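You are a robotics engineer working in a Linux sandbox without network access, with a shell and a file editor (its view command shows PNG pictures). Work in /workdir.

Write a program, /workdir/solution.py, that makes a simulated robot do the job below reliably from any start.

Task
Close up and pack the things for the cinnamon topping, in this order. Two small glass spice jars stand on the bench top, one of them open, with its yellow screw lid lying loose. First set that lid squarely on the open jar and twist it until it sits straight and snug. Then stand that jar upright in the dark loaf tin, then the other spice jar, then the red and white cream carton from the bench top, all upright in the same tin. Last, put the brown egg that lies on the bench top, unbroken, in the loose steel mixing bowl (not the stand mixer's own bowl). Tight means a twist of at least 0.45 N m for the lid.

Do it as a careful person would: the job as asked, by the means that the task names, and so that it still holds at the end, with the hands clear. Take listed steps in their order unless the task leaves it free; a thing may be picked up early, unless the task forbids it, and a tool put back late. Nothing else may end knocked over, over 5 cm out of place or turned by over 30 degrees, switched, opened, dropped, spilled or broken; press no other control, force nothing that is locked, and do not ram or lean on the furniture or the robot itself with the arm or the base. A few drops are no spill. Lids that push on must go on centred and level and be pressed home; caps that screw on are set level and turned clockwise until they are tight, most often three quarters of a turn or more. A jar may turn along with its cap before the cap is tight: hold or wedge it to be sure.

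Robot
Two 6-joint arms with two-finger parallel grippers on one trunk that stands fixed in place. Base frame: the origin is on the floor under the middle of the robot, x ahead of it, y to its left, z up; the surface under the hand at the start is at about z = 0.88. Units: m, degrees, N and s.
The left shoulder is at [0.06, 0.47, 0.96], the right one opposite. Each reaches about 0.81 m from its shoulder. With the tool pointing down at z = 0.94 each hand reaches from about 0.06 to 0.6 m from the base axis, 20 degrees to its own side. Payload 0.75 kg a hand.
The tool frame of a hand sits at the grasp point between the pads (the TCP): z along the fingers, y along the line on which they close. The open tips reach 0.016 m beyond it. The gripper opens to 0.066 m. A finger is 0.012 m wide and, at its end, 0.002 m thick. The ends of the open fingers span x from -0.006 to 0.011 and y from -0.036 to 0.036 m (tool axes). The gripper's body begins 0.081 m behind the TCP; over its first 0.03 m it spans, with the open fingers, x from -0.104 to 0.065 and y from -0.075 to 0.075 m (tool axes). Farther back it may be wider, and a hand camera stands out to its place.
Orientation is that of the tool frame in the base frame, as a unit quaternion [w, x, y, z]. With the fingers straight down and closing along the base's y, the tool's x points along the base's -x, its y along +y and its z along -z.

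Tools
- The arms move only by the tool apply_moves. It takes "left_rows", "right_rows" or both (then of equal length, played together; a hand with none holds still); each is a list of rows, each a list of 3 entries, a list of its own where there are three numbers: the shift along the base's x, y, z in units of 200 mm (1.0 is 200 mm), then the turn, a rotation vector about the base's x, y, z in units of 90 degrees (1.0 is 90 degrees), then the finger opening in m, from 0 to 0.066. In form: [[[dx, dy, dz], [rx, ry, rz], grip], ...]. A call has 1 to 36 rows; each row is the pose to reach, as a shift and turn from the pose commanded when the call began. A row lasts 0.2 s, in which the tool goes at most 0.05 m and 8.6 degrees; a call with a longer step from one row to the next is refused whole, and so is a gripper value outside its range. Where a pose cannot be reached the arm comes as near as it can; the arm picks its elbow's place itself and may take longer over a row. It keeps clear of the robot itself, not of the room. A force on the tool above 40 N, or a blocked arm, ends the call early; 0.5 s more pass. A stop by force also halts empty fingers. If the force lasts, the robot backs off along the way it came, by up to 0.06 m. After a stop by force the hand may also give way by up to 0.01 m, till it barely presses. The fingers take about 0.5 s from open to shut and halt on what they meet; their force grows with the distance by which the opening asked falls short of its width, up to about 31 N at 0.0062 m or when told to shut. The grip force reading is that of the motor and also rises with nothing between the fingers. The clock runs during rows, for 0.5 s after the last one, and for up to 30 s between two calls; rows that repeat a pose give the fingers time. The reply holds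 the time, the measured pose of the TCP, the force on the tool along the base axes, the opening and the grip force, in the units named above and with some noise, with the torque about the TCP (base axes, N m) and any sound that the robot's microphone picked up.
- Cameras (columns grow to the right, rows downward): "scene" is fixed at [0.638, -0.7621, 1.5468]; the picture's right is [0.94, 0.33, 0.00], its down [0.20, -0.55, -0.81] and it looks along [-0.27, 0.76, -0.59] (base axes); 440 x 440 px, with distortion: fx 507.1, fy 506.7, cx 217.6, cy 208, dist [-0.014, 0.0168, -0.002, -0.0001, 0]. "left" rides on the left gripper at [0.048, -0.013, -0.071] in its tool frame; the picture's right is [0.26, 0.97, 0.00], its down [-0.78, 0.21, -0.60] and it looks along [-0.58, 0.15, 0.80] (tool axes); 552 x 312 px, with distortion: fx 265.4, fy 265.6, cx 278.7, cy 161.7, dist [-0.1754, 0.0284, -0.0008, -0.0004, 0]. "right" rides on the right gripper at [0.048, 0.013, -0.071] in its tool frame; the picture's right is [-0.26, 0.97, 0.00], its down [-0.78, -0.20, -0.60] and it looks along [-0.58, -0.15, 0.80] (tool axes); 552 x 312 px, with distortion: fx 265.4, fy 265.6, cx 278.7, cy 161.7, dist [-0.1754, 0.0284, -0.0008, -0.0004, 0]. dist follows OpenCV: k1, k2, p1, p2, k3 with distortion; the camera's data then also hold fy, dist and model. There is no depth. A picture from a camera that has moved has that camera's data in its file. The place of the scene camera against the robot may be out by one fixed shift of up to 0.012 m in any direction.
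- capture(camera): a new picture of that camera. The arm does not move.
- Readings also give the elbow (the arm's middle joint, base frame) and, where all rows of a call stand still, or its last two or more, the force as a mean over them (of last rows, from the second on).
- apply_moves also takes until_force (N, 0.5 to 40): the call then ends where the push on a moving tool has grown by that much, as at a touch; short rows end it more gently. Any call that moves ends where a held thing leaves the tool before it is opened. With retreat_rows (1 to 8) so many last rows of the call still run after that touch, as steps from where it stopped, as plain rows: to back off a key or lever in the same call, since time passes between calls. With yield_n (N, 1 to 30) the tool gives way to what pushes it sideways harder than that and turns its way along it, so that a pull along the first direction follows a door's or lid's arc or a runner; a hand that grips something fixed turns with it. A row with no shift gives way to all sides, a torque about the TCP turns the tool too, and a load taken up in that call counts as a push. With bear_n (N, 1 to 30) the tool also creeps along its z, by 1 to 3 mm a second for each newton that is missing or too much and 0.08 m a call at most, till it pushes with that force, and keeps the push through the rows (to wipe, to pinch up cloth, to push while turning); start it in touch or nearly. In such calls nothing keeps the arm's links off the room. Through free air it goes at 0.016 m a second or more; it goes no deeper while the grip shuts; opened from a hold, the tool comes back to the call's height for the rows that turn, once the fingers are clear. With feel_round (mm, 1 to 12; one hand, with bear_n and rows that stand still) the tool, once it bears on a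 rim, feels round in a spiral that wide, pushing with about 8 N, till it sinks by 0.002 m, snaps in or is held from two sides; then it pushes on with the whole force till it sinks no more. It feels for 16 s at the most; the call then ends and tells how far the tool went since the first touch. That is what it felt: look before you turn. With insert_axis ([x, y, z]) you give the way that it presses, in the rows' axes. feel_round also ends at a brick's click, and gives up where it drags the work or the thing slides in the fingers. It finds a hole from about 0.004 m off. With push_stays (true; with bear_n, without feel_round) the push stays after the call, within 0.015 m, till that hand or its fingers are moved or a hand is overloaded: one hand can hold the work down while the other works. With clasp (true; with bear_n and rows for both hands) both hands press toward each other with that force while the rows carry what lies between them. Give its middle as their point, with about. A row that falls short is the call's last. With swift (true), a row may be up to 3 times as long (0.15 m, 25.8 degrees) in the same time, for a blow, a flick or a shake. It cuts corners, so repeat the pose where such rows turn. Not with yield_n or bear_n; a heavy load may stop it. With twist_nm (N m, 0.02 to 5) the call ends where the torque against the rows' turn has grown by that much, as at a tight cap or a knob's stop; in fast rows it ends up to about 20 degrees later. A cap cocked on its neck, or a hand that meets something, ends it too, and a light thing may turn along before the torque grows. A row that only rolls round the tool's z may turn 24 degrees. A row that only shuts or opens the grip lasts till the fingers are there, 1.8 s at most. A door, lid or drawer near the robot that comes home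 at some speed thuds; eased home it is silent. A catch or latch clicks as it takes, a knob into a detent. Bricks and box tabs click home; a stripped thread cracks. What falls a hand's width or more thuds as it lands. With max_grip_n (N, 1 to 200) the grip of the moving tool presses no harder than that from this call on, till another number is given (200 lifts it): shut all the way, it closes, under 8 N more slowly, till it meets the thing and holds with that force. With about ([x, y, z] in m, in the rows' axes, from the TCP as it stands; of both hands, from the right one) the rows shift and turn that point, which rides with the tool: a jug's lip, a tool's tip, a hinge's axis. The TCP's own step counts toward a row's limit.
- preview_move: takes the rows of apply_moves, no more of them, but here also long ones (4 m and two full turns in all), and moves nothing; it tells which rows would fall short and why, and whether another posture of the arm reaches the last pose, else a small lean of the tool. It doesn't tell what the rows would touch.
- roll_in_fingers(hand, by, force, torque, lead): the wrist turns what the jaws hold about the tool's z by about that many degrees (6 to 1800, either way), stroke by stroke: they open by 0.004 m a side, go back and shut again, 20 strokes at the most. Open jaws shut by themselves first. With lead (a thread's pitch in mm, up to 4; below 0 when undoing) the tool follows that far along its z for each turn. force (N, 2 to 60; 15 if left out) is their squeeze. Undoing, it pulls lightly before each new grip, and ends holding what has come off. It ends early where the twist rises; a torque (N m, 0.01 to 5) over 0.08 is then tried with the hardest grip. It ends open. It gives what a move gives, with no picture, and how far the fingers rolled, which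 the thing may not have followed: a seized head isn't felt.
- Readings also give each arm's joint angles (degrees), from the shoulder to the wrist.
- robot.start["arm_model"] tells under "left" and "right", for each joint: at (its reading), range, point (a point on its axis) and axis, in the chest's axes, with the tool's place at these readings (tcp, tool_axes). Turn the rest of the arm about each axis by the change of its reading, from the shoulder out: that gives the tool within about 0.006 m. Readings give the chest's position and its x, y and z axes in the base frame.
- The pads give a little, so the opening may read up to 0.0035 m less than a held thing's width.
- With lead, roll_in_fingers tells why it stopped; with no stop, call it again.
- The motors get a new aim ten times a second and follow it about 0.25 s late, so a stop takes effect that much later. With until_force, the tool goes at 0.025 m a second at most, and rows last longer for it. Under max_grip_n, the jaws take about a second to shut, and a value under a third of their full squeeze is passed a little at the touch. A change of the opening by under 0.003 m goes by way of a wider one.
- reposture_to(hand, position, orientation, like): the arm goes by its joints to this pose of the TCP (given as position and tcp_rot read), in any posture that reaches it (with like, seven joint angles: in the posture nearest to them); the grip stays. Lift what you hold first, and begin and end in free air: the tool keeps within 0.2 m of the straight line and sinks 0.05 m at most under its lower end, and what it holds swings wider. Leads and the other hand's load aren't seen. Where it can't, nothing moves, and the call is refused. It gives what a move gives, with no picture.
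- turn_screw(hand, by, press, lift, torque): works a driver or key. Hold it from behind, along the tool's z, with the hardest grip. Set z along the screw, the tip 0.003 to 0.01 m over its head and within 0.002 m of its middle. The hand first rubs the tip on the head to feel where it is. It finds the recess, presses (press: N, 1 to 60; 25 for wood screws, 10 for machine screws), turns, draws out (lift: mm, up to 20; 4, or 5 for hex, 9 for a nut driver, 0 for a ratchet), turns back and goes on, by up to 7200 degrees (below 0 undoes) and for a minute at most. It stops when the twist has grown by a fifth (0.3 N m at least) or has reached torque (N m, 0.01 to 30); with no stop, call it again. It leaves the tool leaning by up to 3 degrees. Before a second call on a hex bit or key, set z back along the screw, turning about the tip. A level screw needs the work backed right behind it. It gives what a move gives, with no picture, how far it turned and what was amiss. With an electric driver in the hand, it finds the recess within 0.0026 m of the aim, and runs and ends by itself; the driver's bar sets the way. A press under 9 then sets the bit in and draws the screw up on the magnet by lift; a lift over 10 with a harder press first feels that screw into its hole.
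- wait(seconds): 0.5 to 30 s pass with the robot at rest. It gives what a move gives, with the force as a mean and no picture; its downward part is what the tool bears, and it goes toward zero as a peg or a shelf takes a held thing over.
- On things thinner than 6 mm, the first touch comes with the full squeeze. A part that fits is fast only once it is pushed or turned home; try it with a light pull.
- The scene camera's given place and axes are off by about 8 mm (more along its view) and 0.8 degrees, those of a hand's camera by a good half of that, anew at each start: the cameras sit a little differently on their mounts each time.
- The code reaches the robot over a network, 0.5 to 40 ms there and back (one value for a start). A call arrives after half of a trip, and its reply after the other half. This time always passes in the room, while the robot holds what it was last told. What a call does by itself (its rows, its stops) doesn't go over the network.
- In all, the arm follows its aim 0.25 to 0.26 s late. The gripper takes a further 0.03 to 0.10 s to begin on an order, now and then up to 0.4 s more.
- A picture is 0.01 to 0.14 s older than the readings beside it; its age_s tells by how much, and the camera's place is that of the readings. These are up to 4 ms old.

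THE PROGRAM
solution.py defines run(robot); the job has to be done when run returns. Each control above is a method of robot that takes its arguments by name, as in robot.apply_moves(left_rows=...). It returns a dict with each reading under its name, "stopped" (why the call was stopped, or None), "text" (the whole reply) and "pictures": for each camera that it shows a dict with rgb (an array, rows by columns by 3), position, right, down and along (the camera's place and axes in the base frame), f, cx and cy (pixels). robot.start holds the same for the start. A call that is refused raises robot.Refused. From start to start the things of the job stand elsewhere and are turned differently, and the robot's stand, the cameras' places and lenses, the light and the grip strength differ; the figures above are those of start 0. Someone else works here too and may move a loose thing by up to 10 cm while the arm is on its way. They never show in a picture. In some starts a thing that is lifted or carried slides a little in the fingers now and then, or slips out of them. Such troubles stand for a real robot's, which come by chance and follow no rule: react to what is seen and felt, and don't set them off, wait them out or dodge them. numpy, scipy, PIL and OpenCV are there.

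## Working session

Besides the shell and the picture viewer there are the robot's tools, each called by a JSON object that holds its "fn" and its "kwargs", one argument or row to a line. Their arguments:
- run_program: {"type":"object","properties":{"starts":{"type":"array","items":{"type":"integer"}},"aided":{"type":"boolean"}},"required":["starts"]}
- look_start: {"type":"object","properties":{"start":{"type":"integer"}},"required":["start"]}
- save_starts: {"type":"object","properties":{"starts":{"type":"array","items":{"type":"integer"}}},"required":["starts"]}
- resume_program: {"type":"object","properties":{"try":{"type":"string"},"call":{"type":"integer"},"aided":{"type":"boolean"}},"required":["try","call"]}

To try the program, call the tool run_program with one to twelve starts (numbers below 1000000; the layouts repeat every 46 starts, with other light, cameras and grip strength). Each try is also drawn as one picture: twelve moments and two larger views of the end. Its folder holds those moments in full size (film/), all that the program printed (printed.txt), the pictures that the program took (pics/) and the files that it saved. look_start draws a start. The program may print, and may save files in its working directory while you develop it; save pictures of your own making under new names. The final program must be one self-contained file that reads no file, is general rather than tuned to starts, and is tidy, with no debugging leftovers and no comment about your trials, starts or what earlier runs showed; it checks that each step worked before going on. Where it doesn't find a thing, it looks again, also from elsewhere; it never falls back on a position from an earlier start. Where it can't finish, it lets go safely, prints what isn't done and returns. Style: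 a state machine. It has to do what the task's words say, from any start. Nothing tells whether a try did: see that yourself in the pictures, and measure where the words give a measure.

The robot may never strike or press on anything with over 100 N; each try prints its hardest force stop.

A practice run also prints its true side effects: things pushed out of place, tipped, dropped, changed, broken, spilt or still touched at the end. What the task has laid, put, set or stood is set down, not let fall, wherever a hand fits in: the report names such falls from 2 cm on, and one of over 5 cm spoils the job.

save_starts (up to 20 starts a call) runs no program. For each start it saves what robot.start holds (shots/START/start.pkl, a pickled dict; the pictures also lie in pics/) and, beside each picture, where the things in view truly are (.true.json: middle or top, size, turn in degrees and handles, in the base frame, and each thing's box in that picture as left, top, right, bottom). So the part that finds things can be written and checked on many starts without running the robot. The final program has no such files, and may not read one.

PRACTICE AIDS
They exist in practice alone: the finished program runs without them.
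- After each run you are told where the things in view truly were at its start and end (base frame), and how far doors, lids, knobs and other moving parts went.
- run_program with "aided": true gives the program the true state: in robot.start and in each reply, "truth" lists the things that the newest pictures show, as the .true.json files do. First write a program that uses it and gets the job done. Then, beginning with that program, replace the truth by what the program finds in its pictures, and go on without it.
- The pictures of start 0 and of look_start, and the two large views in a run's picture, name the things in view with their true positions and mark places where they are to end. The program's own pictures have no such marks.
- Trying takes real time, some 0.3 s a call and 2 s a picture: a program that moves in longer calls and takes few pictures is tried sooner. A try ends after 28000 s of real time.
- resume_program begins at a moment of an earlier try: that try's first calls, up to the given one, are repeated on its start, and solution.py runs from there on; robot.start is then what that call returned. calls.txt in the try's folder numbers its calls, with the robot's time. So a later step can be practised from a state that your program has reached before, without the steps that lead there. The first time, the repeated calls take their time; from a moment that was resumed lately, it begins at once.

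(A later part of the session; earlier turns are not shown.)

```bash
cd /workdir && cat src/p5_hand.py
```

```text
# ---------------------------------------------------------------------------------------------
# Moving a hand
# ---------------------------------------------------------------------------------------------

class Setback(Exception):
    """A step did not work as planned."""


class Hand:
    """One arm. Its soft joints sag under their own weight and stick within a dead band of their
    command, so every command leads the wanted angles by just that much."""

    COMPLIANCE = np.radians([0.0, 3.3, 1.55, 0.0, 0.0, 0.0])
    FRICTION = np.radians([0.13, 0.36, 0.18, 0.10, 0.17, 0.15])

    def __init__(self, robot, name, readings):
        self.robot, self.name, self.readings = robot, name, readings
        self.arm = Arm(name, robot.start)
        self.grip, self.load, self.grasp = OPEN, None, None
        self.aim = self.read_angles() - self.give(self.read_angles())[0]

    def read_angles(self):
        return np.radians(self.readings[self.name + "_joint angles"])[Arm.JOINTS]

    def angles(self):
        return self.arm.inverse(self.pose(), self.read_angles(), strict=False)

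    def pose(self):
        return self.arm.correction(self.read_angles()) @ read_tool(self.readings, self.name)

    def width(self):
        return self.readings[self.name + "_width"]

    def look(self):
        picture = self.robot.capture(camera=self.name)["pictures"][self.name]
        return View(picture, self.arm, self.read_angles(), self.width())

    def give(self, angles):
        """The sag and the dead band of each joint."""
        tool, axes, points = self.arm.chain(angles)
        weight_centre = 0.21 * points[2] + 0.36 * points[4] + 0.43 * apply(tool, [0.0, 0.0, -0.1])
        sag = self.COMPLIANCE * (axes * np.cross(UP, weight_centre - points)).sum(1)
        return sag, self.FRICTION + 0.45 * np.abs(sag)

    def play(self, aims, **options):
        """Command these joint angles one after another. Returns why the hand stopped, if it did."""
        poses = [self.arm.forward(self.aim)]
        for aim in aims:
            poses += between(poses[-1], self.arm.forward(aim), 0.045, 8.0)
        for first in range(0, len(poses) - 1, 36):
            steps = [difference(pose, poses[first]) for pose in poses[first + 1:first + 37]]
            rows = [[list(shift / 0.2), list(rotation / (np.pi / 2)), self.grip] for shift, rotation in steps]
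            self.readings.update(self.robot.apply_moves(**{self.name + "_rows": rows}, **options))
            if self.readings["stopped"]:
                self.aim = self.read_angles()
                return self.readings["stopped"]
        self.aim = aims[-1]
        return None

    def follow(self, path, free=True, **options):
        """Run along a path of true joint angles that begins at the present ones."""
        path = path - self.arm.errors[:6]
        sag, band = self.give(path[0])
        lead, aims = np.clip((self.aim - path[0] + sag) / band, -1, 1), []
        for before, angles in zip(path, path[1:]):
            sag, band = self.give(angles)
            lead = np.clip(lead + (angles - before) / np.radians(0.05), -1, 1)
            aims.append(angles - sag + band * lead)
        stop = self.play(aims + aims[-1:] * 2, **options)
        if free and not stop:
            self.aim = self.aim + self.angles() - self.arm.errors[:6] - path[-1]
        return stop

    def relax(self):
        """Take the command back to where the arm stands, so that it pushes on nothing."""
        angles = self.angles() - self.arm.errors[:6]
        self.play([angles - self.give(angles)[0]])

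    def joint_path(self, goals, step=0.03, step_degrees=6.0, start=None):
        """Joint angles along straight lines through the goals; None if the arm cannot follow them."""
        path = [self.angles() if start is None else start]
        pose = self.arm.forward(path[0])
        for goal in goals:
            for pose in between(pose, goal, step, step_degrees):
                angles = self.arm.inverse(pose, path[-1])
                if angles is None or np.abs(angles - path[-1])[3:].max() > 0.7:
                    return None
                path.append(angles)

    def move(self, *goals, step=0.03, step_degrees=6.0, **options):
        path = self.joint_path(goals, step, step_degrees)
        if path is None:
            raise Setback(f"the {self.name} arm cannot reach a pose")
        self.run(path, **options)

    def run(self, path, **options):
        if self.follow(path, **options):
            raise Setback(f"the {self.name} arm was stopped: {self.readings['stopped']}")

    def settle(self, goal, tolerance=0.001, tries=4):
        """Correct the pose until it is within the tolerance."""
        for _ in range(tries):
            shift, rotation = difference(goal, self.pose())
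            if norm(shift) < tolerance and norm(rotation) < 10 * tolerance:
                break
            self.move(goal)

    def set_grip(self, opening, **options):
        self.grip = opening
        return self.play([self.aim] * 2, **options)
```

```bash
cd /workdir && cat src/p8_job.py
```

```text
# ---------------------------------------------------------------------------------------------
# The job as a state machine: each state returns the next one
# ---------------------------------------------------------------------------------------------

Errand = collections.namedtuple("Errand", "name goals destination")


class Job(Scout):
    PATIENCE = 14
    # Torque readings, which hold about 0.08 N m of the wrist's own friction, and degrees of turn.
    SNUG, ENOUGH, TIGHT, FIRM = 0.4, 0.53, 0.58, 0.68
    LEAST_TURN, MOST_TURN = 100, 800

    def __init__(self, robot):
        super().__init__(robot)
        self.refusal = robot.Refused
        self.holder, self.turner = self.hands
        self.overview, self.surveyed, self.bowl_home = [], False, None
        self.turned, self.tight = None, False
        self.errand = self.transfer = self.hand = None
        self.attempts = collections.Counter()

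    def run(self):
        state = self.survey
        while state:
            try:
                state = state()
            except (Setback, self.refusal) as trouble:
                print(f"Setback in {state.__name__}: {trouble}")
                self.attempts["recovery"] += 1
                state = self.recover if self.attempts["recovery"] <= self.PATIENCE else self.give_up
        print("Not done: " + "; ".join(self.steps_left()) if self.steps_left() else "The job is done.")

    def is_in(self, name, vessel):
        return name in self.things and vessel in self.things and self.things[vessel].holds(self.things[name])

    def packed(self, name):
        return self.is_in(name, "tin") and self.things[name].upright()

    def steps_left(self):
        return ([] if self.tight else ["screw the lid on tight"]) + [
            f"stand the {name} in the tin" for name in TIN_SLOTS if not self.packed(name)
        ] + ([] if self.is_in("egg", "bowl") else ["put the egg in the bowl"])

    # ----- States: looking and deciding -----

    def survey(self):
        """Calibrate the arms, then find the bench and everything on it."""
        views = self.overview = self.overview + self.tour()
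        if calibrate([hand.arm for hand in self.hands], views) < 150:
            raise Setback("too little is seen to calibrate the arms")
        self.things.clear()
        for name in SHAPES:
            self.find(name, views, nearby=False)
        missing = [name for name in SHAPES if name not in self.things]
        if missing:
            raise Setback("not seen: " + ", ".join(missing))
        self.room.bench = np.median([thing.foot() for thing in self.things.values()])
        self.things.update({name: self.room.resting(name) for name in self.things})
        self.room.edge, self.surveyed = Plan(views, self.room.bench).front_edge(), True
        return self.choose

    def review(self):
        """Stand back and see how things stand after a step."""
        views = [self.look(self.hand)]
        for hand in sorted(self.hands, key=lambda hand: -hand.pose()[2, 3]):
            self.park(hand, self.things[self.errand.name].middle())
        self.track(views + [self.look(hand) for hand in self.hands], self.errand.name)
        return self.choose

    def choose(self):
        """Take up the first step that is still open."""
        if not self.tight:
            return self.choose_capping()
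        for name in TIN_SLOTS:
            if not self.packed(name):
                return self.begin(Errand(name, lambda: tin_goals(self.room, name), "tin"))
        if not self.is_in("egg", "bowl"):
            return self.choose_egg()
        if self.bowl_home is not None and norm(self.things["bowl"].pose[:3, 3] - self.bowl_home) > 0.04:
            return self.begin(Errand("bowl", self.bowl_back_goals, None))
        return None

    def choose_capping(self):
        jar = self.things["open jar"]
        if not jar.upright() or capping_costs(self.room, self.holder, self.turner, jar.pose[None, :3, 3])[0] > 14:
            return self.begin(Errand("open jar", lambda: capping_goals(self.room, self.holder, self.turner), None))
        if self.turned is None or not self.room.lid_on_jar():
            return self.begin(Errand("lid", self.neck_goals, "open jar"))
        return self.hold_jar

    def choose_egg(self):
        if plan_egg_release(self.room, self.turner, 0.006 * UP, self.things["bowl"])[2] > 10:
            self.bowl_home = self.things["bowl"].pose[:3, 3].copy()
            return self.begin(Errand("bowl", self.bowl_near_goals, None))
        return self.begin(Errand("egg", None, "bowl"))

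    def begin(self, errand):
        """Plan how to pick a thing so that it can be brought to its goal."""
        self.errand = errand
        self.attempts[errand.name] += 1
        if self.attempts[errand.name] > 8:
            return self.give_up
        if errand.goals:
            self.transfer = plan_transfer(self.room, self.hands, errand.name, *errand.goals())
        else:
            costs = pick_costs(self.room, self.turner, errand.name)
            self.transfer = Transfer(costs.min(), self.turner, GRIPS[EGG].poses[costs.argmin()])
        if not self.transfer or np.isinf(self.transfer.cost):
            self.errand = Errand(errand.name, lambda: bench_goals(self.room, errand.name), None)
            self.transfer = plan_transfer(self.room, self.hands, errand.name, *self.errand.goals())
        if not self.transfer:
            raise Setback(f"there is no way to move the {errand.name}")
        self.hand, self.attempts["carry"] = self.transfer.hand, 0
        return self.pick

    def neck_goals(self):
        neck = apply(self.things["open jar"].pose, SEAT * UP)
        return standing_goals(self.room, "lid", [neck], [0.0], skip=["open jar"])

    def bowl_near_goals(self):
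        place, shoulder = self.things["bowl"].pose[:3, 3], self.turner.arm.shoulder
        places = np.array([place + step * toward(bearing(shoulder - place) + side)
                           for step in np.arange(0.015, 0.16, 0.01) for side in (-25, 0, 25)])
        too_far = np.maximum(norm((places - shoulder)[:, :2]) - 0.655, 0.0)
        return bowl_goals(self.room, places, 400 * too_far + 40 * norm(places - place))

    def bowl_back_goals(self):
        place = self.things["bowl"].pose[:3, 3]
        left_over = np.array([0.0, 0.01, 0.02, 0.03])
        return bowl_goals(self.room, self.bowl_home + left_over[:, None] * unit(place - self.bowl_home), 100 * left_over)

    # ----- States: moving a thing -----

    def close_on(self, hand, name, tool, grip, stand_off):
        """Go in along the fingers to a grasp and shut them."""
        hand.settle(backed(tool, stand_off), 0.002, 2)
        hand.move(tool, step=0.012)
        if norm(difference(tool, hand.pose())[0]) > 0.007:
            hand.move(backed(tool, stand_off))
            raise Setback(f"the fingers met something on the way to the {name}")
        hand.settle(tool, 0.0015, 3)
        hand.set_grip(0.0, max_grip_n=grip.force)
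        thing, tool = self.things[name], hand.pose()
        if not grip.fits(hand.width()):
            hand.set_grip(grip.before)
            hand.move(backed(tool, stand_off))
            raise Setback(f"the fingers missed the {name}")
        if not thing.shape.hollow:
            thing.pose = shifted(thing.pose, tool[:3, 1] * ((tool[:3, 3] - thing.middle()) @ tool[:3, 1]))
        hand.load, hand.grasp = name, np.linalg.inv(thing.pose) @ tool

    def pick(self):
        hand, name, grasp = self.hand, self.errand.name, self.transfer.grasp
        grip, planned = GRIPS[self.things[name].shape], self.things[name].middle()
        hand.grip = grip.before
        self.park(self.other(hand), self.things[self.errand.destination or name].middle())
        self.swing(hand, backed(self.things[name].pose @ grasp, grip.stand_off))
        if not self.sight(name, [self.look(hand)]):
            self.search(name)
            return self.choose
        if norm(self.things[name].middle() - planned) > 0.012:
            return self.choose
        self.close_on(hand, name, self.things[name].pose @ grasp, grip, grip.stand_off)
        if name == "bowl":
            return self.slide
        hand.move(self.transfer.way[0] if self.transfer.way else shifted(hand.pose(), 0.015 * UP), step=0.015)
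        return self.carry if self.errand.goals else self.carry_egg

    def check_load(self):
        hand = self.hand
        if not GRIPS[self.things[hand.load].shape].fits(hand.width()):
            raise Setback(f"the {hand.load} has left the fingers")
        own, destination = self.look(hand), self.errand.destination
        self.track_load(hand, [own])
        over = destination and norm((self.things[destination].middle() - hand.pose()[:3, 3])[:2]) < 0.1
        if not (over and destination == "open jar" and self.sight(destination, [own])):
            self.track([own, self.look(self.other(hand))], destination if over else None)

    def carry(self):
        """Bring the held thing over its goal, which is planned anew from each look."""
        hand = self.hand
        for _ in range(5):
            self.check_load()
            self.transfer = plan_transfer(self.room, [hand], hand.load, *self.errand.goals(), hand.grasp)
            if not self.transfer:
                raise Setback(f"there is no way to bring the {hand.load} to its place")
            shift, rotation = difference(self.transfer.way[-1], hand.pose())
            if norm(shift) < 0.015 and norm(rotation) < 0.3:
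                return self.set_down
            hand.move(*self.transfer.way, step=0.02)
        raise Setback(f"the {hand.load} does not come to rest over its place")

    def lower(self, end, limit):
        """Lower the held thing until it is borne, but no more than the limit past the expected pose."""
        hand, near = self.hand, shifted(end, 0.016 * UP)
        hand.move(near, step=0.012)
        if hand.pose()[2, 3] > near[2, 3] + 0.006:
            return False
        hand.settle(near, 0.001 if hand.load == "lid" else 0.002, 4)
        for depth in np.arange(min(limit, 0.003), limit + 0.001, 0.005):
            hand.move(shifted(end, -depth * UP), step=0.006, free=False)
            if hand.pose()[2, 3] > end[2, 3] - depth + 0.005:
                break
        return True

    def let_go(self, hand):
        """Take the load off the arm and open the fingers just clear of the thing."""
        hand.relax()
        if hand.load:
            self.things[hand.load].pose, hand.load = hand.pose() @ np.linalg.inv(hand.grasp), None
        hand.set_grip(np.clip(hand.width() + 0.014, hand.grip, OPEN), max_grip_n=200.0)

    def withdraw(self, hand):
        """Take the open fingers off the thing: upward as far as the arm reaches, or back if they lie level."""
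        tool = hand.pose()
        goals = [shifted(tool, 0.075 * UP), backed(shifted(tool, 0.045 * UP), 0.035), backed(tool, HOLD_BACK)]
        for goal in goals if tool[2, 2] < -0.3 else goals[::-1]:
            if hand.joint_path([goal]) is not None:
                hand.move(goal, step=0.015)
                break

    def set_down(self):
        hand, name, above = self.hand, self.errand.name, self.transfer.way[-1]
        hand.settle(above, 0.002, 2)
        if not self.lower(self.transfer.goal @ hand.grasp, 0.02):
            hand.move(above)
            raise Setback(f"the {name} met something on the way down")
        if self.errand.destination == "open jar" and hand.pose()[2, 3] > (self.transfer.goal @ hand.grasp)[2, 3] + 0.005:
            hand.move(above)
            raise Setback("the lid does not go down on the neck")
        self.let_go(hand)
        self.things[name].pose = self.transfer.goal
        if self.errand.destination == "open jar":
            self.turned = 0.0
        self.withdraw(hand)
        return self.review

    def slide(self):
        """Slide the bowl along the bench by its rim."""
        hand = self.hand
        end = at_level(self.transfer.goal @ hand.grasp, hand.pose()[2, 3])
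        hand.move(end, step=0.008)
        shift = difference(self.transfer.goal, self.things["bowl"].pose)[0]
        for name in self.room.within("bowl")[1:]:
            self.things[name].pose = shifted(self.things[name].pose, shift)
        self.let_go(hand)
        self.things["bowl"].pose = self.transfer.goal
        hand.move(backed(hand.pose(), 0.05), step=0.015)
        return self.review

    def carry_egg(self):
        """Bring the egg over the bowl, look again, and put it on the bottom."""
        hand = self.hand
        for over in (False, True):
            self.check_load()
            egg_in_tool = apply(np.linalg.inv(hand.grasp), EGG.middle)
            end, drop, cost = plan_egg_release(self.room, hand, egg_in_tool, self.things["bowl"])
            if np.isinf(cost):
                raise Setback("the bowl is out of reach")
            angles = hand.arm.postures(end)[0]
            self.swing(hand, hand.arm.forward(angles - [0.0, 0.04 if over else 0.2, 0.0, 0.0, 0.0, 0.0]))
        if not self.lower(end, 0.0 if drop else 0.003):
            raise Setback("the hand met the bowl")
        self.let_go(hand)
        self.things["egg"].pose = make_pose(self.things["bowl"].pose[:3, 3] + FLOOR * UP)
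        self.swing(hand, hand.arm.forward(angles - [0.0, 0.2, 0.0, 0.0, 0.0, 0.0]))
        return self.review

    # ----- States: screwing the lid on -----

    def hold_jar(self):
        """Grip the jar from the side, so that it cannot turn with its lid."""
        hand = self.hand = self.holder
        self.errand = Errand("open jar", None, None)
        self.attempts["hold"] += 1
        if self.attempts["hold"] > 6:
            return self.give_up
        hand.grip = OPEN
        for _ in range(2):
            tool = hold_options(self.room, hand, self.things["open jar"].pose[None, :3, 3])[0][0]
            if norm(difference(backed(tool, HOLD_BACK), hand.pose())[0]) > 0.015:
                self.swing(hand, backed(tool, HOLD_BACK))
                if not self.sight("open jar", [self.look(hand)]):
                    raise Setback("the jar is not where it was")
        self.close_on(hand, "open jar", tool, JAR_GRIP, HOLD_BACK)
        hand.relax()
        return self.tighten

    def torque(self):
        return self.readings[self.turner.name + "_wrist_torque"][2]

    def spin(self, degrees, step, **options):
        """Turn the last joint of the turning hand; clockwise from above is positive."""
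        hand, angles = self.turner, np.linspace(0.0, np.radians(degrees), int(abs(degrees) / step) + 1)[1:]
        return hand.play([hand.aim + [0.0, 0.0, 0.0, 0.0, 0.0, angle] for angle in angles], **options)

    def twist(self):
        """Turn the gripped lid as far as the wrist goes. Returns whether it came to sit snug."""
        while self.turner.read_angles()[5] < np.radians(110):
            before = self.turner.read_angles()[5]
            stopped = self.spin(45, 3, twist_nm=self.SNUG)
            self.turned += np.degrees(self.turner.read_angles()[5] - before)
            if "torque" in (stopped or "") or self.torque() > self.SNUG:
                return True
            if stopped:
                raise Setback(f"the twist was stopped: {stopped}")
        return False

    def firm_up(self):
        """Turn on in small steps until the lid is firm or the jar turns along. Returns the highest torque."""
        peak = 0.0
        for _ in range(10):
            self.spin(2.5, 2.5)
            peak = max(peak, self.torque())
            if peak > self.FIRM:
                break
        return peak

    def grip_lid(self):
        """Grip the lid from above, with the wrist wound back, and press it lightly on the neck."""
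        hand, grip = self.turner, GRIPS[LID]
        hand.grip = grip.before
        axes = np.array([tool_axes(heading, 0) for heading in AROUND])
        tools = make_pose(self.things["lid"].pose[:3, 3] + LID_HOLD * UP, axes)
        first = np.abs(hand.arm.postures(tools)[0][:, 5] + np.radians(145)).argmin()
        self.swing(hand, backed(tools[first], 0.04))
        if not (self.sight("lid", [self.look(hand)]) and self.room.lid_on_jar()):
            raise Setback("the lid is not seen on the jar")
        self.close_on(hand, "lid", make_pose(self.things["lid"].pose[:3, 3] + LID_HOLD * UP, axes[first]), grip, 0.04)
        hand.move(shifted(hand.pose(), -0.008 * UP), free=False)

    def tighten(self):
        """One stroke on the lid. A lid that binds at once is cocked; one that never binds is off the thread."""
        self.grip_lid()
        snug = self.twist()
        if snug and self.turned < self.LEAST_TURN:
            self.spin(-self.turned, 3)
        elif snug:
            self.attempts["firm up"] += 1
            self.tight = self.firm_up() > (self.TIGHT if self.attempts["firm up"] < 3 else self.ENOUGH)
        self.things["open jar"].pose[:2, 3] = self.things["lid"].pose[:2, 3] = self.turner.pose()[:2, 3]
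        self.holder.grasp = np.linalg.inv(self.things["open jar"].pose) @ self.holder.pose()
        if self.tight:
            self.turner.load = None
            del self.things["lid"]
            self.things["open jar"].shape = JAR
        self.let_go(self.turner)
        self.withdraw(self.turner)
        if self.tight:
            return self.release_jar
        if self.attempts["firm up"] > 4:
            return self.give_up
        if self.turned < self.LEAST_TURN or (self.turned > self.MOST_TURN and not snug):
            self.turned = None
            raise Setback("the lid does not run on its thread")
        return self.tighten

    def release_jar(self):
        """Leave the jar standing well on the bench."""
        hand, jar = self.holder, self.things["open jar"]
        self.park(self.turner)
        inward = np.array([self.room.edge + 0.036 - jar.pose[0, 3], 0.0, 0.0])
        free = self.room.gaps(shifted(jar.pose, inward), JAR.skin, ["open jar"], False).min() > 0.01
        if inward[0] > 0.005 and free and hand.joint_path([shifted(hand.pose(), inward)]) is not None:
            hand.move(shifted(hand.pose(), inward), step=0.005)
        hand.grip = OPEN
        self.let_go(hand)
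        self.withdraw(hand)
        return self.review

    # ----- States: after a setback -----

    def carrying(self, hand):
        """Whether the hand holds a thing that is off the bench."""
        return (hand.load not in (None, "bowl") and GRIPS[self.things[hand.load].shape].fits(hand.width())
                and (hand.pose() @ np.linalg.inv(hand.grasp) @ np.r_[self.things[hand.load].shape.middle, 1])[2]
                > self.room.bench and self.errand.name == hand.load and hand.pose()[2, 2] < -0.3)

    def get_clear(self, hand):
        name = hand.load
        if not hand.grip:
            self.let_go(hand)
        if name:
            self.things[name] = self.room.resting(name)
        if hand.pose()[2, 3] < self.room.bench + 0.2:
            self.withdraw(hand)

    def recover(self):
        """Go on with a thing that is still held, or put it aside; else get clear and look again."""
        if not self.surveyed:
            return self.survey if self.tours < 3 else self.give_up
        if self.carrying(self.hand):
            self.attempts["carry"] += 1
            if self.attempts["carry"] > 3:
                name = self.hand.load
                self.errand = Errand(name, lambda: bench_goals(self.room, name), None)
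            return self.carry if self.errand.goals else self.carry_egg
        for hand in (self.turner, self.holder):
            self.get_clear(hand)
        return self.review

    def put_down(self, hand):
        if self.carrying(hand):
            thing = Thing(self.things[hand.load].shape, hand.pose() @ np.linalg.inv(hand.grasp))
            hand.move(shifted(hand.pose(), (self.room.bench - thing.foot()) * UP), step=0.006, free=False)

    def give_up(self):
        """Put down what is held and take the hands away."""
        for hand in (self.turner, self.holder):
            for step in (self.put_down, self.get_clear, self.park):
                with contextlib.suppress(Setback, self.refusal):
                    step(hand)


def run(robot):
    Job(robot).run()
```

```bash
cd /workdir && cat src/p2_calib.py src/p3_shapes.py src/p4_vision.py
```

```text
# ---------------------------------------------------------------------------------------------
# Self-calibration: rays to the same spot in two pictures have to meet
# ---------------------------------------------------------------------------------------------

def find_features(view):
    grey = (255 * (cv2.cvtColor(view.rgb, cv2.COLOR_RGB2GRAY) / 255.0) ** 0.6).astype(np.uint8)
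    sift = cv2.SIFT_create(900, contrastThreshold=0.02, enable_precise_upscale=True)
    spots, marks = sift.detectAndCompute(grey, (~view.finger_mask(16)).astype(np.uint8))
    if len(spots) < 2:
        return np.zeros((0, 3)), np.zeros((0, 128), np.float32)
    return view.local_rays([spot.pt for spot in spots]), np.sqrt(marks / marks.sum(1, keepdims=True))


def ray_gaps(origin_a, rays_a, origin_b, rays_b):
    """By what angle each pair of rays fails to meet."""
    base = unit(origin_b - origin_a)
    normal_a, normal_b = np.cross(base, rays_a), np.cross(base, rays_b)
    return (normal_a * rays_b).sum(-1) / np.sqrt((normal_a ** 2).sum(-1) + (normal_b ** 2).sum(-1) + 1e-4)


def match_features(views, features, gate):
    """Pairs of like spots whose rays meet within the gate: both views' numbers and both rays."""
    found = [(np.zeros(0, int), np.zeros(0, int), np.zeros((0, 3)), np.zeros((0, 3)))]
    for i, j in itertools.combinations(range(len(views)), 2):
        (local_a, marks_a), (local_b, marks_b) = features[i], features[j]
        base = views[j].position - views[i].position
        if min(len(local_a), len(local_b)) < 2 or norm(base) < 0.02:
            continue
        rays_a, rays_b = local_a @ views[i].pose[:3, :3].T, local_b @ views[j].pose[:3, :3].T
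        normals = np.cross(unit(base), rays_a)
        possible = (np.abs(normals @ rays_b.T) < gate * norm(normals)[:, None]) & (rays_a @ rays_b.T > 0.6)
        distance = np.where(possible, 2 - 2 * marks_a @ marks_b.T, 4.0)
        best = distance.argmin(1)
        first, second = np.partition(distance, 1, axis=1)[:, :2].T
        good = (first < 0.55 * second) & (first < 0.16) & (distance.argmin(0)[best] == np.arange(len(best)))
        if good.sum() >= 5:
            found.append((np.full(good.sum(), i), np.full(good.sum(), j), local_a[good], local_b[best[good]]))
    return [np.concatenate(part) for part in zip(*found)]


def calibrate(arms, views):
    """Fit the arms' errors to the views. Returns how many pairs of spots agree with the fit."""
    features = [find_features(view) for view in views]
    spread = np.concatenate([arm.ERROR_SPREAD for arm in arms])
    pixel = 1 / views[0].lens[0, 0]

    def gaps(errors):
        for arm, part in zip(arms, np.split(errors, len(arms))):
            arm.errors = part
        for view in views:
            view.update()
        poses = np.array([view.pose for view in views])
        rays_a = np.einsum("nij,nj->ni", poses[index_a, :3, :3], local_a)
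        rays_b = np.einsum("nij,nj->ni", poses[index_b, :3, :3], local_b)
        return ray_gaps(poses[index_a, :3, 3], rays_a, poses[index_b, :3, 3], rays_b) / pixel

    errors = np.concatenate([arm.errors for arm in arms])
    for gate, scales in ((0.16, (16, 8, 5, 3, 2, 1.2, 0.8, 0.6)), (0.02, (0.8, 0.6, 0.5, 0.4, 0.4, 0.4))):
        index_a, index_b, local_a, local_b = match_features(views, features, gate)
        for scale in scales:
            misses = gaps(errors)
            slopes = np.stack([gaps(errors + 1e-3 * step) - misses for step in np.diag(spread)], 1) / 1e-3
            weights = 1 / (1 + (misses / scale) ** 2) / (2 * scale) ** 2
            normal = slopes.T @ (slopes * weights[:, None]) + np.eye(len(errors))
            errors = errors - spread * np.linalg.solve(normal, slopes.T @ (misses * weights) + errors / spread)
        misses = gaps(errors)
    for view in views:
        view.fingers = view.finger_mask(4)
    return int((np.abs(misses) < 0.7).sum())


# ---------------------------------------------------------------------------------------------
# The shapes of the things, each standing on the origin of its own frame
# ---------------------------------------------------------------------------------------------

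def lathe(profile, half_x=0.0, half_y=0.0):
    """Points of a body: a profile of (radius, height) swept round a rectangle, or round a point."""
    rings = [ring(radius, height, 32) @ turn(UP * np.pi / 32).T for radius, height in profile]
    return np.concatenate([points + np.sign(points) * [half_x, half_y, 0.0] for points in rings])


class Part:
    """A convex piece whose outline shows between two heights, or a rim that shows all round."""

    def __init__(self, points, colour=None, heights=(-1.0, 1.0), rim=False):
        self.points, self.colour, self.heights, self.rim = points, colour, heights, rim


class Shape:
    """What a thing looks like (parts), a spot to find it by (mark: colour, height, radius), and the room
    it takes: a profile round a rectangle with these half sides, solid or a thin wall."""

    def __init__(self, parts, profile, half=(0.0, 0.0), hollow=False, mark=None, symmetry=0):
        self.parts, self.profile, self.half = parts, np.array(profile), np.array(half)
        self.hollow, self.mark, self.symmetry = hollow, mark, symmetry
        self.points = np.concatenate([part.points for part in parts])
        self.height = self.points[:, 2].max()
        self.middle = UP * self.height / 2
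        levels = np.linspace(0.0, self.height, int(self.height / 0.016) + 2)
        radii = np.interp(levels, self.profile[:, 1], self.profile[:, 0])
        skin = lathe(zip(radii, levels), *half)[::2]
        self.skin = np.c_[skin, np.zeros(len(skin))]

    def distance(self, points):
        """From points, given in the thing's own frame, to its surface; below zero inside it."""
        beyond = np.abs(points[..., :2]) - self.half
        radius = norm(np.maximum(beyond, 0.0)) + np.minimum(beyond.max(-1), 0.0)
        if not self.hollow:
            beyond = np.stack([radius - self.profile[:, 0].max(),
                               np.abs(points[..., 2] - self.height / 2) - self.height / 2], -1)
            return norm(np.maximum(beyond, 0.0)) + np.minimum(beyond.max(-1), 0.0)
        offsets = np.stack([radius, points[..., 2]], -1)[..., None, :] - self.profile[:-1]
        sides = np.diff(self.profile, axis=0)
        along = np.clip((offsets * sides).sum(-1) / (sides ** 2).sum(-1), 0.0, 1.0)
        return norm(offsets - along[..., None] * sides).min(-1) - 0.002


def lid_part(height):
    return Part(lathe([(0.0192, height), (0.0192, height + 0.017), (0.0182, height + 0.018)]), "yellow")


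def egg_points():
    """The egg lies along x with its pointed end a little down."""
    angles = np.linspace(0.1, np.pi - 0.1, 13)
    standing = lathe(zip(0.021 * np.sin(angles) * (1 - 0.15 * np.cos(angles)), 0.0285 * np.cos(angles)))
    return standing[:, [2, 0, 1]] @ turn([0.0, 0.14, 0.0]).T + 0.0195 * UP


JAR_BODY = Part(lathe([(0.014, 0.0), (0.0217, 0.008), (0.0217, 0.074)]), heights=(-1.0, 0.072))
JAR_NECK = Part(lathe([(0.0165, 0.082), (0.0165, 0.0995)]), heights=(0.084, 1.0))
TIN_CORE = (0.106, 0.046)
TIN_PROFILE = [(-0.046, 0.002), (-0.001, 0.002), (0.013, 0.068), (0.018, 0.068)]
BOWL_PROFILE = [(0.0, 0.002), (0.038, 0.002), (0.059, 0.019), (0.076, 0.044), (0.086, 0.072), (0.09, 0.093), (0.094, 0.093)]

LID = Shape([lid_part(0.0)], [(0.0195, 0.0)], mark=("yellow", 0.012, 0.018))
OPEN_JAR = Shape([JAR_BODY, JAR_NECK], [(0.0215, 0.0)], mark=("brown", 0.063, 0.018))
JAR = Shape([JAR_BODY, lid_part(0.085)], [(0.0215, 0.0)], mark=("yellow", 0.097, 0.018))
CARTON = Shape([Part(lathe([(0.001, 0.0), (0.001, 0.1225)], 0.0257, 0.0257)),
                Part(lathe([(0.013, 0.1265), (0.013, 0.136)]), "yellow")],
               [(0.0015, 0.0)], (0.027, 0.027), mark=("red", 0.12, 0.03), symmetry=90)
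EGG = Shape([Part(egg_points(), "brown")], [(0.0215, 0.0)], (0.007, 0.0), mark=("brown", 0.02, 0.02), symmetry=360)
TIN = Shape([Part(lathe([(0.0195, 0.067)], *TIN_CORE), rim=True), Part(lathe([(0.0115, 0.069)], *TIN_CORE), rim=True),
             Part(lathe([(0.001, 0.0), (0.0195, 0.067)], *TIN_CORE), heights=(-1.0, 0.06))],
            TIN_PROFILE, TIN_CORE, hollow=True, symmetry=180)
BOWL = Shape([Part(lathe([(0.096, 0.094)]), rim=True), Part(lathe([(0.0885, 0.0905)]), rim=True),
              Part(lathe(BOWL_PROFILE[1:-1]), heights=(-1.0, 0.085))], BOWL_PROFILE, hollow=True)


class Thing:
    def __init__(self, shape, pose, score=0.0):
        self.shape, self.pose, self.score = shape, pose, score

    def middle(self):
        return apply(self.pose, self.shape.middle)

    def foot(self):
        return apply(self.pose, self.shape.points)[:, 2].min()

    def distance(self, points):
        return self.shape.distance((points - self.pose[:3, 3]) @ self.pose[:3, :3])

    def upright(self):
        return self.pose[2, 2] > 0.95

    def holds(self, other):
        """Whether this is a vessel with the other thing in it."""
        x, y, z = np.abs((other.middle() - self.pose[:3, 3]) @ self.pose[:3, :3])
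        beyond = norm(np.maximum([x, y] - self.shape.half, 0.0))
        return self.shape.hollow and beyond < 0.7 * self.shape.profile[-1, 0] and z < other.shape.height / 2 + 0.04


# ---------------------------------------------------------------------------------------------
# Fitting a shape to the edges in pictures
# ---------------------------------------------------------------------------------------------

def sample(image, pixels):
    pixels = pixels.astype(np.float32)
    return cv2.remap(image, pixels[..., 0], pixels[..., 1], cv2.INTER_LINEAR, borderMode=cv2.BORDER_REPLICATE)


def contour(view, thing, blocked):
    """For each part, points of its outline that the view shows: (part, points, pixels, inward normals)."""
    eye, found = (view.position - thing.pose[:3, 3]) @ thing.pose[:3, :3], []
    for part in sorted(thing.shape.parts, key=lambda part: norm(part.points.mean(0) - eye)):
        local = (apply(thing.pose, part.points) - view.position) @ view.pose[:3, :3]
        if local[:, 2].min() < 0.01:
            continue
        flat = (local[:, :2] / local[:, 2:]).astype(np.float32)
        order = cv2.convexHull(flat, returnPoints=False)[:, 0]
        order = np.r_[order, order[0]]
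        run = np.r_[0.0, np.cumsum(norm(np.diff(flat[order], axis=0)))]
        marks = np.linspace(0.0, run[-1], int(np.clip(run[-1] * view.lens[0, 0] / 4, 12, 72)), endpoint=False)
        own = np.stack([np.stack([np.interp((marks + shift) % run[-1], run, axis) for axis in part.points[order].T], 1)
                        for shift in (-0.004, 0.0, 0.004)])
        points = apply(thing.pose, own)
        before, pixels, after = view.project(points)
        normals = unit(after - before) @ np.array([[0.0, 1.0], [-1.0, 0.0]])
        shown = (own[1, :, 2] > part.heights[0]) & (own[1, :, 2] < part.heights[1]) & view.shows(pixels, blocked)
        if shown.sum() >= 4:
            found.append((part, points[1, shown], pixels[shown], normals[shown]))
        if not thing.shape.hollow:
            blocked = blocked | view.outline(points[1], 2)
    return found


def edge_profiles(view, colour, pixels, normals, offsets):
    """How clearly an edge crosses each normal at each of the evenly spaced offsets, from 0 to 1."""
    lines = pixels[:, None] + offsets[:, None] * normals[:, None]
    aside = 1.2 * normals[:, None, ::-1] * [1, -1]
    one, other = sample(view.channels, lines + aside), sample(view.channels, lines - aside)
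    level = (one[..., 0] + other[..., 0]) / 2 + 25
    across = norm(np.gradient(one + other, offsets, axis=1)) / 2
    strength = across ** 2 / (across ** 2 + 3 * (norm(one - other) / 2.4) ** 2 + (0.035 * level) ** 2)
    peaks = (across >= np.roll(across, 1, 1)) & (across > np.roll(across, -1, 1))
    peaks[:, [0, -1]] = False
    if colour:
        inside, outside = (sample(view.colours[colour], lines + side * normals[:, None]) for side in (2.5, -2.5))
        strength *= (0.35 + 0.65 * inside) * (1 - 0.8 * outside)
    return (strength * peaks).astype(np.float32)


def twisted(pose, centre, twist):
    rotation = turn(twist[3:])
    return make_pose(centre + twist[:3] + rotation @ (pose[:3, 3] - centre), rotation @ pose[:3, :3])


def edge_tables(thing, views, masks, moves):
    """For every outline point: its view, how many table cells it shifts with each move, and its table
    of edges near that point, each edge smeared as wide as the search is coarse."""
    rows, cells = [], np.linspace(-1.0, 1.0, TABLE)
    for number, (view, blocked) in enumerate(zip(views, masks)):
        for part, points, pixels, normals in contour(view, thing, blocked):
            shifts = moves[:, None, :3] + np.cross(moves[:, None, 3:], points - thing.middle())
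            slopes = ((view.project(points + 0.01 * shifts) - pixels) * normals).sum(-1).T / 0.01
            blur = np.hypot(0.7, 0.0006 * view.lens[0, 0] / norm(thing.middle() - view.position))
            reach = np.abs(slopes).sum(1).max() + 4 * blur
            offsets = np.linspace(-reach, reach, 2 * int(max(reach / 0.7, TABLE // 4)) + 1)
            edges = edge_profiles(view, part.colour, pixels, normals, offsets)
            smear = np.exp(-0.5 * ((cells[:, None] * reach - offsets) / max(blur, reach / 14)) ** 2)
            table = np.cbrt(edges ** 3 @ (smear.T ** 3).astype(np.float32))
            rows.append((np.full(len(points), number), slopes * (TABLE // 2) / reach, np.minimum(table, 1.0)))
    return [np.concatenate(column) for column in zip(*rows)]


def fit(thing, views, moves, others=(), rounds=(1.0, 0.3, 0.08)):
    """The thing moved to where its outline lies best on edges, within the given twists either way.
    Its score is the share of the outline that has edges; it is low where little of it is in view."""
    views = sorted((view for view in views if view.may_show(thing)),
                   key=lambda view: norm(view.position - thing.middle()))[:8]
    masks = [view.hidden(thing, others) for view in views]
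    thing, random = Thing(thing.shape, thing.pose), np.random.default_rng(0)
    for scale in rounds:
        tables = edge_tables(thing, views, masks, moves * scale)
        if not tables:
            return Thing(thing.shape, thing.pose)
        _, slopes, table = tables
        best, starts = np.zeros(len(moves)), np.arange(len(table)) * TABLE + TABLE // 2 + 0.5
        for spread in (1.0, 0.35, 0.12):
            trials = np.clip(best + spread * random.uniform(-1, 1, (50 * len(moves) + 50, len(moves))), -1, 1)
            trials[0] = best
            sums = table.ravel()[(starts + trials @ slopes.T).astype(int)].sum(1)
            best = trials[np.argmax(sums - 0.5 * (trials ** 2).sum(1))]
        thing.pose = twisted(thing.pose, thing.middle(), best @ moves * scale)
        thing.score = sums.max() / (len(table) + 12)
    return thing


def bench_moves(shift, degrees=0.0, rise=0.0):
    """The twists by which a thing on the bench may be off."""
    moves = np.diag([shift, shift, rise, 0.0, 0.0, np.radians(degrees)])
    return moves[moves.any(1)]


# ---------------------------------------------------------------------------------------------
# Finding things: the pictures are laid over each other as plans of the bench
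# ---------------------------------------------------------------------------------------------

class Plan:
    """A grid over a part of the bench, with rows along x and columns along y."""

    CELL = 0.003

    def __init__(self, views, bench, centre=(0.52, 0.0), half=(0.36, 0.62)):
        self.views, self.bench = views, bench
        spans = [np.arange(middle - reach, middle + reach, self.CELL) for middle, reach in zip(centre, half)]
        self.cells = np.stack(np.meshgrid(*spans, [bench], indexing="ij"), -1)[:, :, 0].astype(np.float32)

    def mean(self, height, measure):
        """The mean over the views of a measure, taken from the view and the pixels of the cells."""
        total, count = np.zeros(self.cells.shape[:2], np.float32), 0.5
        for view in self.views:
            pixels = view.project(self.cells + height * UP)
            weight = view.shows(pixels, view.fingers) / (1 + (norm(self.cells - view.position) / 0.5) ** 4)
            total, count = total + weight * measure(view, pixels), count + weight
        return total / count

    def spots(self, colour, height, radius):
        """How much more of the colour lies within the radius than round it."""
        def contrast(view, pixels):
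            share = sample(view.colours[colour], pixels)
            inner, outer = (cv2.GaussianBlur(share, (0, 0), size * radius / self.CELL) for size in (0.5, 1.3))
            return inner - outer
        return self.mean(height, contrast)

    def edges(self, height):
        """Edges as complex numbers with twice the angle of their normals."""
        def edge(view, pixels):
            level = np.log(sample(view.channels[..., 0], pixels) + 25)
            slope = cv2.Sobel(level, cv2.CV_32F, 0, 1) + 1j * cv2.Sobel(level, cv2.CV_32F, 1, 0)
            return slope ** 2 / (np.abs(slope) ** 2 + 0.5)
        return self.mean(height, edge)

    def rim_match(self, edges, rim):
        """How well the edges run along a closed line of points, laid about each cell."""
        ends = np.roll(rim, 1, 0)
        half = int(norm(rim[:, :2]).max() / self.CELL) + 3
        pattern = np.zeros((2 * half + 1, 2 * half + 1, 2), np.float32)
        for one, other in zip(rim[:, :2], ends[:, :2]):
            angle = 2 * np.arctan2(*(other - one)[::-1]) + np.pi
            line = [tuple(np.round(point[::-1] / self.CELL + half).astype(int).tolist()) for point in (one, other)]
            cv2.line(pattern, *line, (np.cos(angle), np.sin(angle)), 2)
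        pattern /= norm(pattern).sum()
        return sum(cv2.filter2D(part.astype(np.float32), -1, pattern[..., k], borderType=cv2.BORDER_CONSTANT)
                   for k, part in enumerate((edges.real, edges.imag)))

    def peaks(self, votes, count):
        highest = np.argwhere((votes > 0.02) & (votes >= cv2.dilate(votes, np.ones((11, 11)))))
        return sorted(map(tuple, highest), key=lambda cell: -votes[cell])[:count]

    def guesses(self, shape, rest, count):
        """Likely poses of a shape that rests in the given way, in groups that differ only by their turn."""
        if shape.hollow:
            rim = (shape.parts[0].points + shape.parts[1].points) / 2
            edges, turns = self.edges(rim[0, 2]), [yawed(yaw) for yaw in range(0, shape.symmetry + 1, 4)]
            votes = np.array([self.rim_match(edges, rim @ axes.T) for axes in turns])
            return [[make_pose(self.cells[cell], turns[votes[:, cell[0], cell[1]].argmax()])]
                    for cell in self.peaks(votes.max(0), count)]
        colour, height, radius = shape.mark
        mark = apply(rest, height * UP)
        period = shape.symmetry if abs(rest[2, 2]) > 0.9 else 360
        turns = [yawed(yaw) for yaw in range(0, max(period, 1), 30)]
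        return [[make_pose(self.cells[cell] - axes @ (mark * [1, 1, 0]), axes) @ rest for axes in turns]
                for cell in self.peaks(self.spots(colour, mark[2], radius), count)]

    def find(self, shape, others, rest=np.eye(4), rise=0.0, count=4):
        """The best fit of the shape that stands clear of the other things, or None."""
        fits = []
        for group in self.guesses(shape, rest, count):
            degrees = 18.0 if len(group) > 1 else 6.0 if shape.symmetry else 0.0
            rough = fit(Thing(shape, group[0]), self.views, bench_moves(0.016), others, (1.0,))
            starts = [Thing(shape, shifted(pose, rough.pose[:3, 3] - group[0][:3, 3])) for pose in group]
            thing = max((fit(start, self.views, bench_moves(0.01, degrees), others, (1.0, 0.4)) for start in starts),
                        key=lambda thing: thing.score)
            thing = fit(thing, self.views, bench_moves(0.006, degrees / 2, rise), others)
            if not any(other.distance(thing.middle()) < 0.008 for other in others if not other.shape.hollow):
                fits.append(thing)
        return max(fits, key=lambda thing: thing.score, default=None)

    def front_edge(self):
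        """The x of the bench's front edge: the first long line across the plan."""
        lines = np.clip(self.edges(-0.002).real, 0.0, None).mean(1)
        places = self.cells[:, 0, 0]
        return places[np.argmax(lines * (places > 0.21) * (places < 0.45))] - 0.01
```

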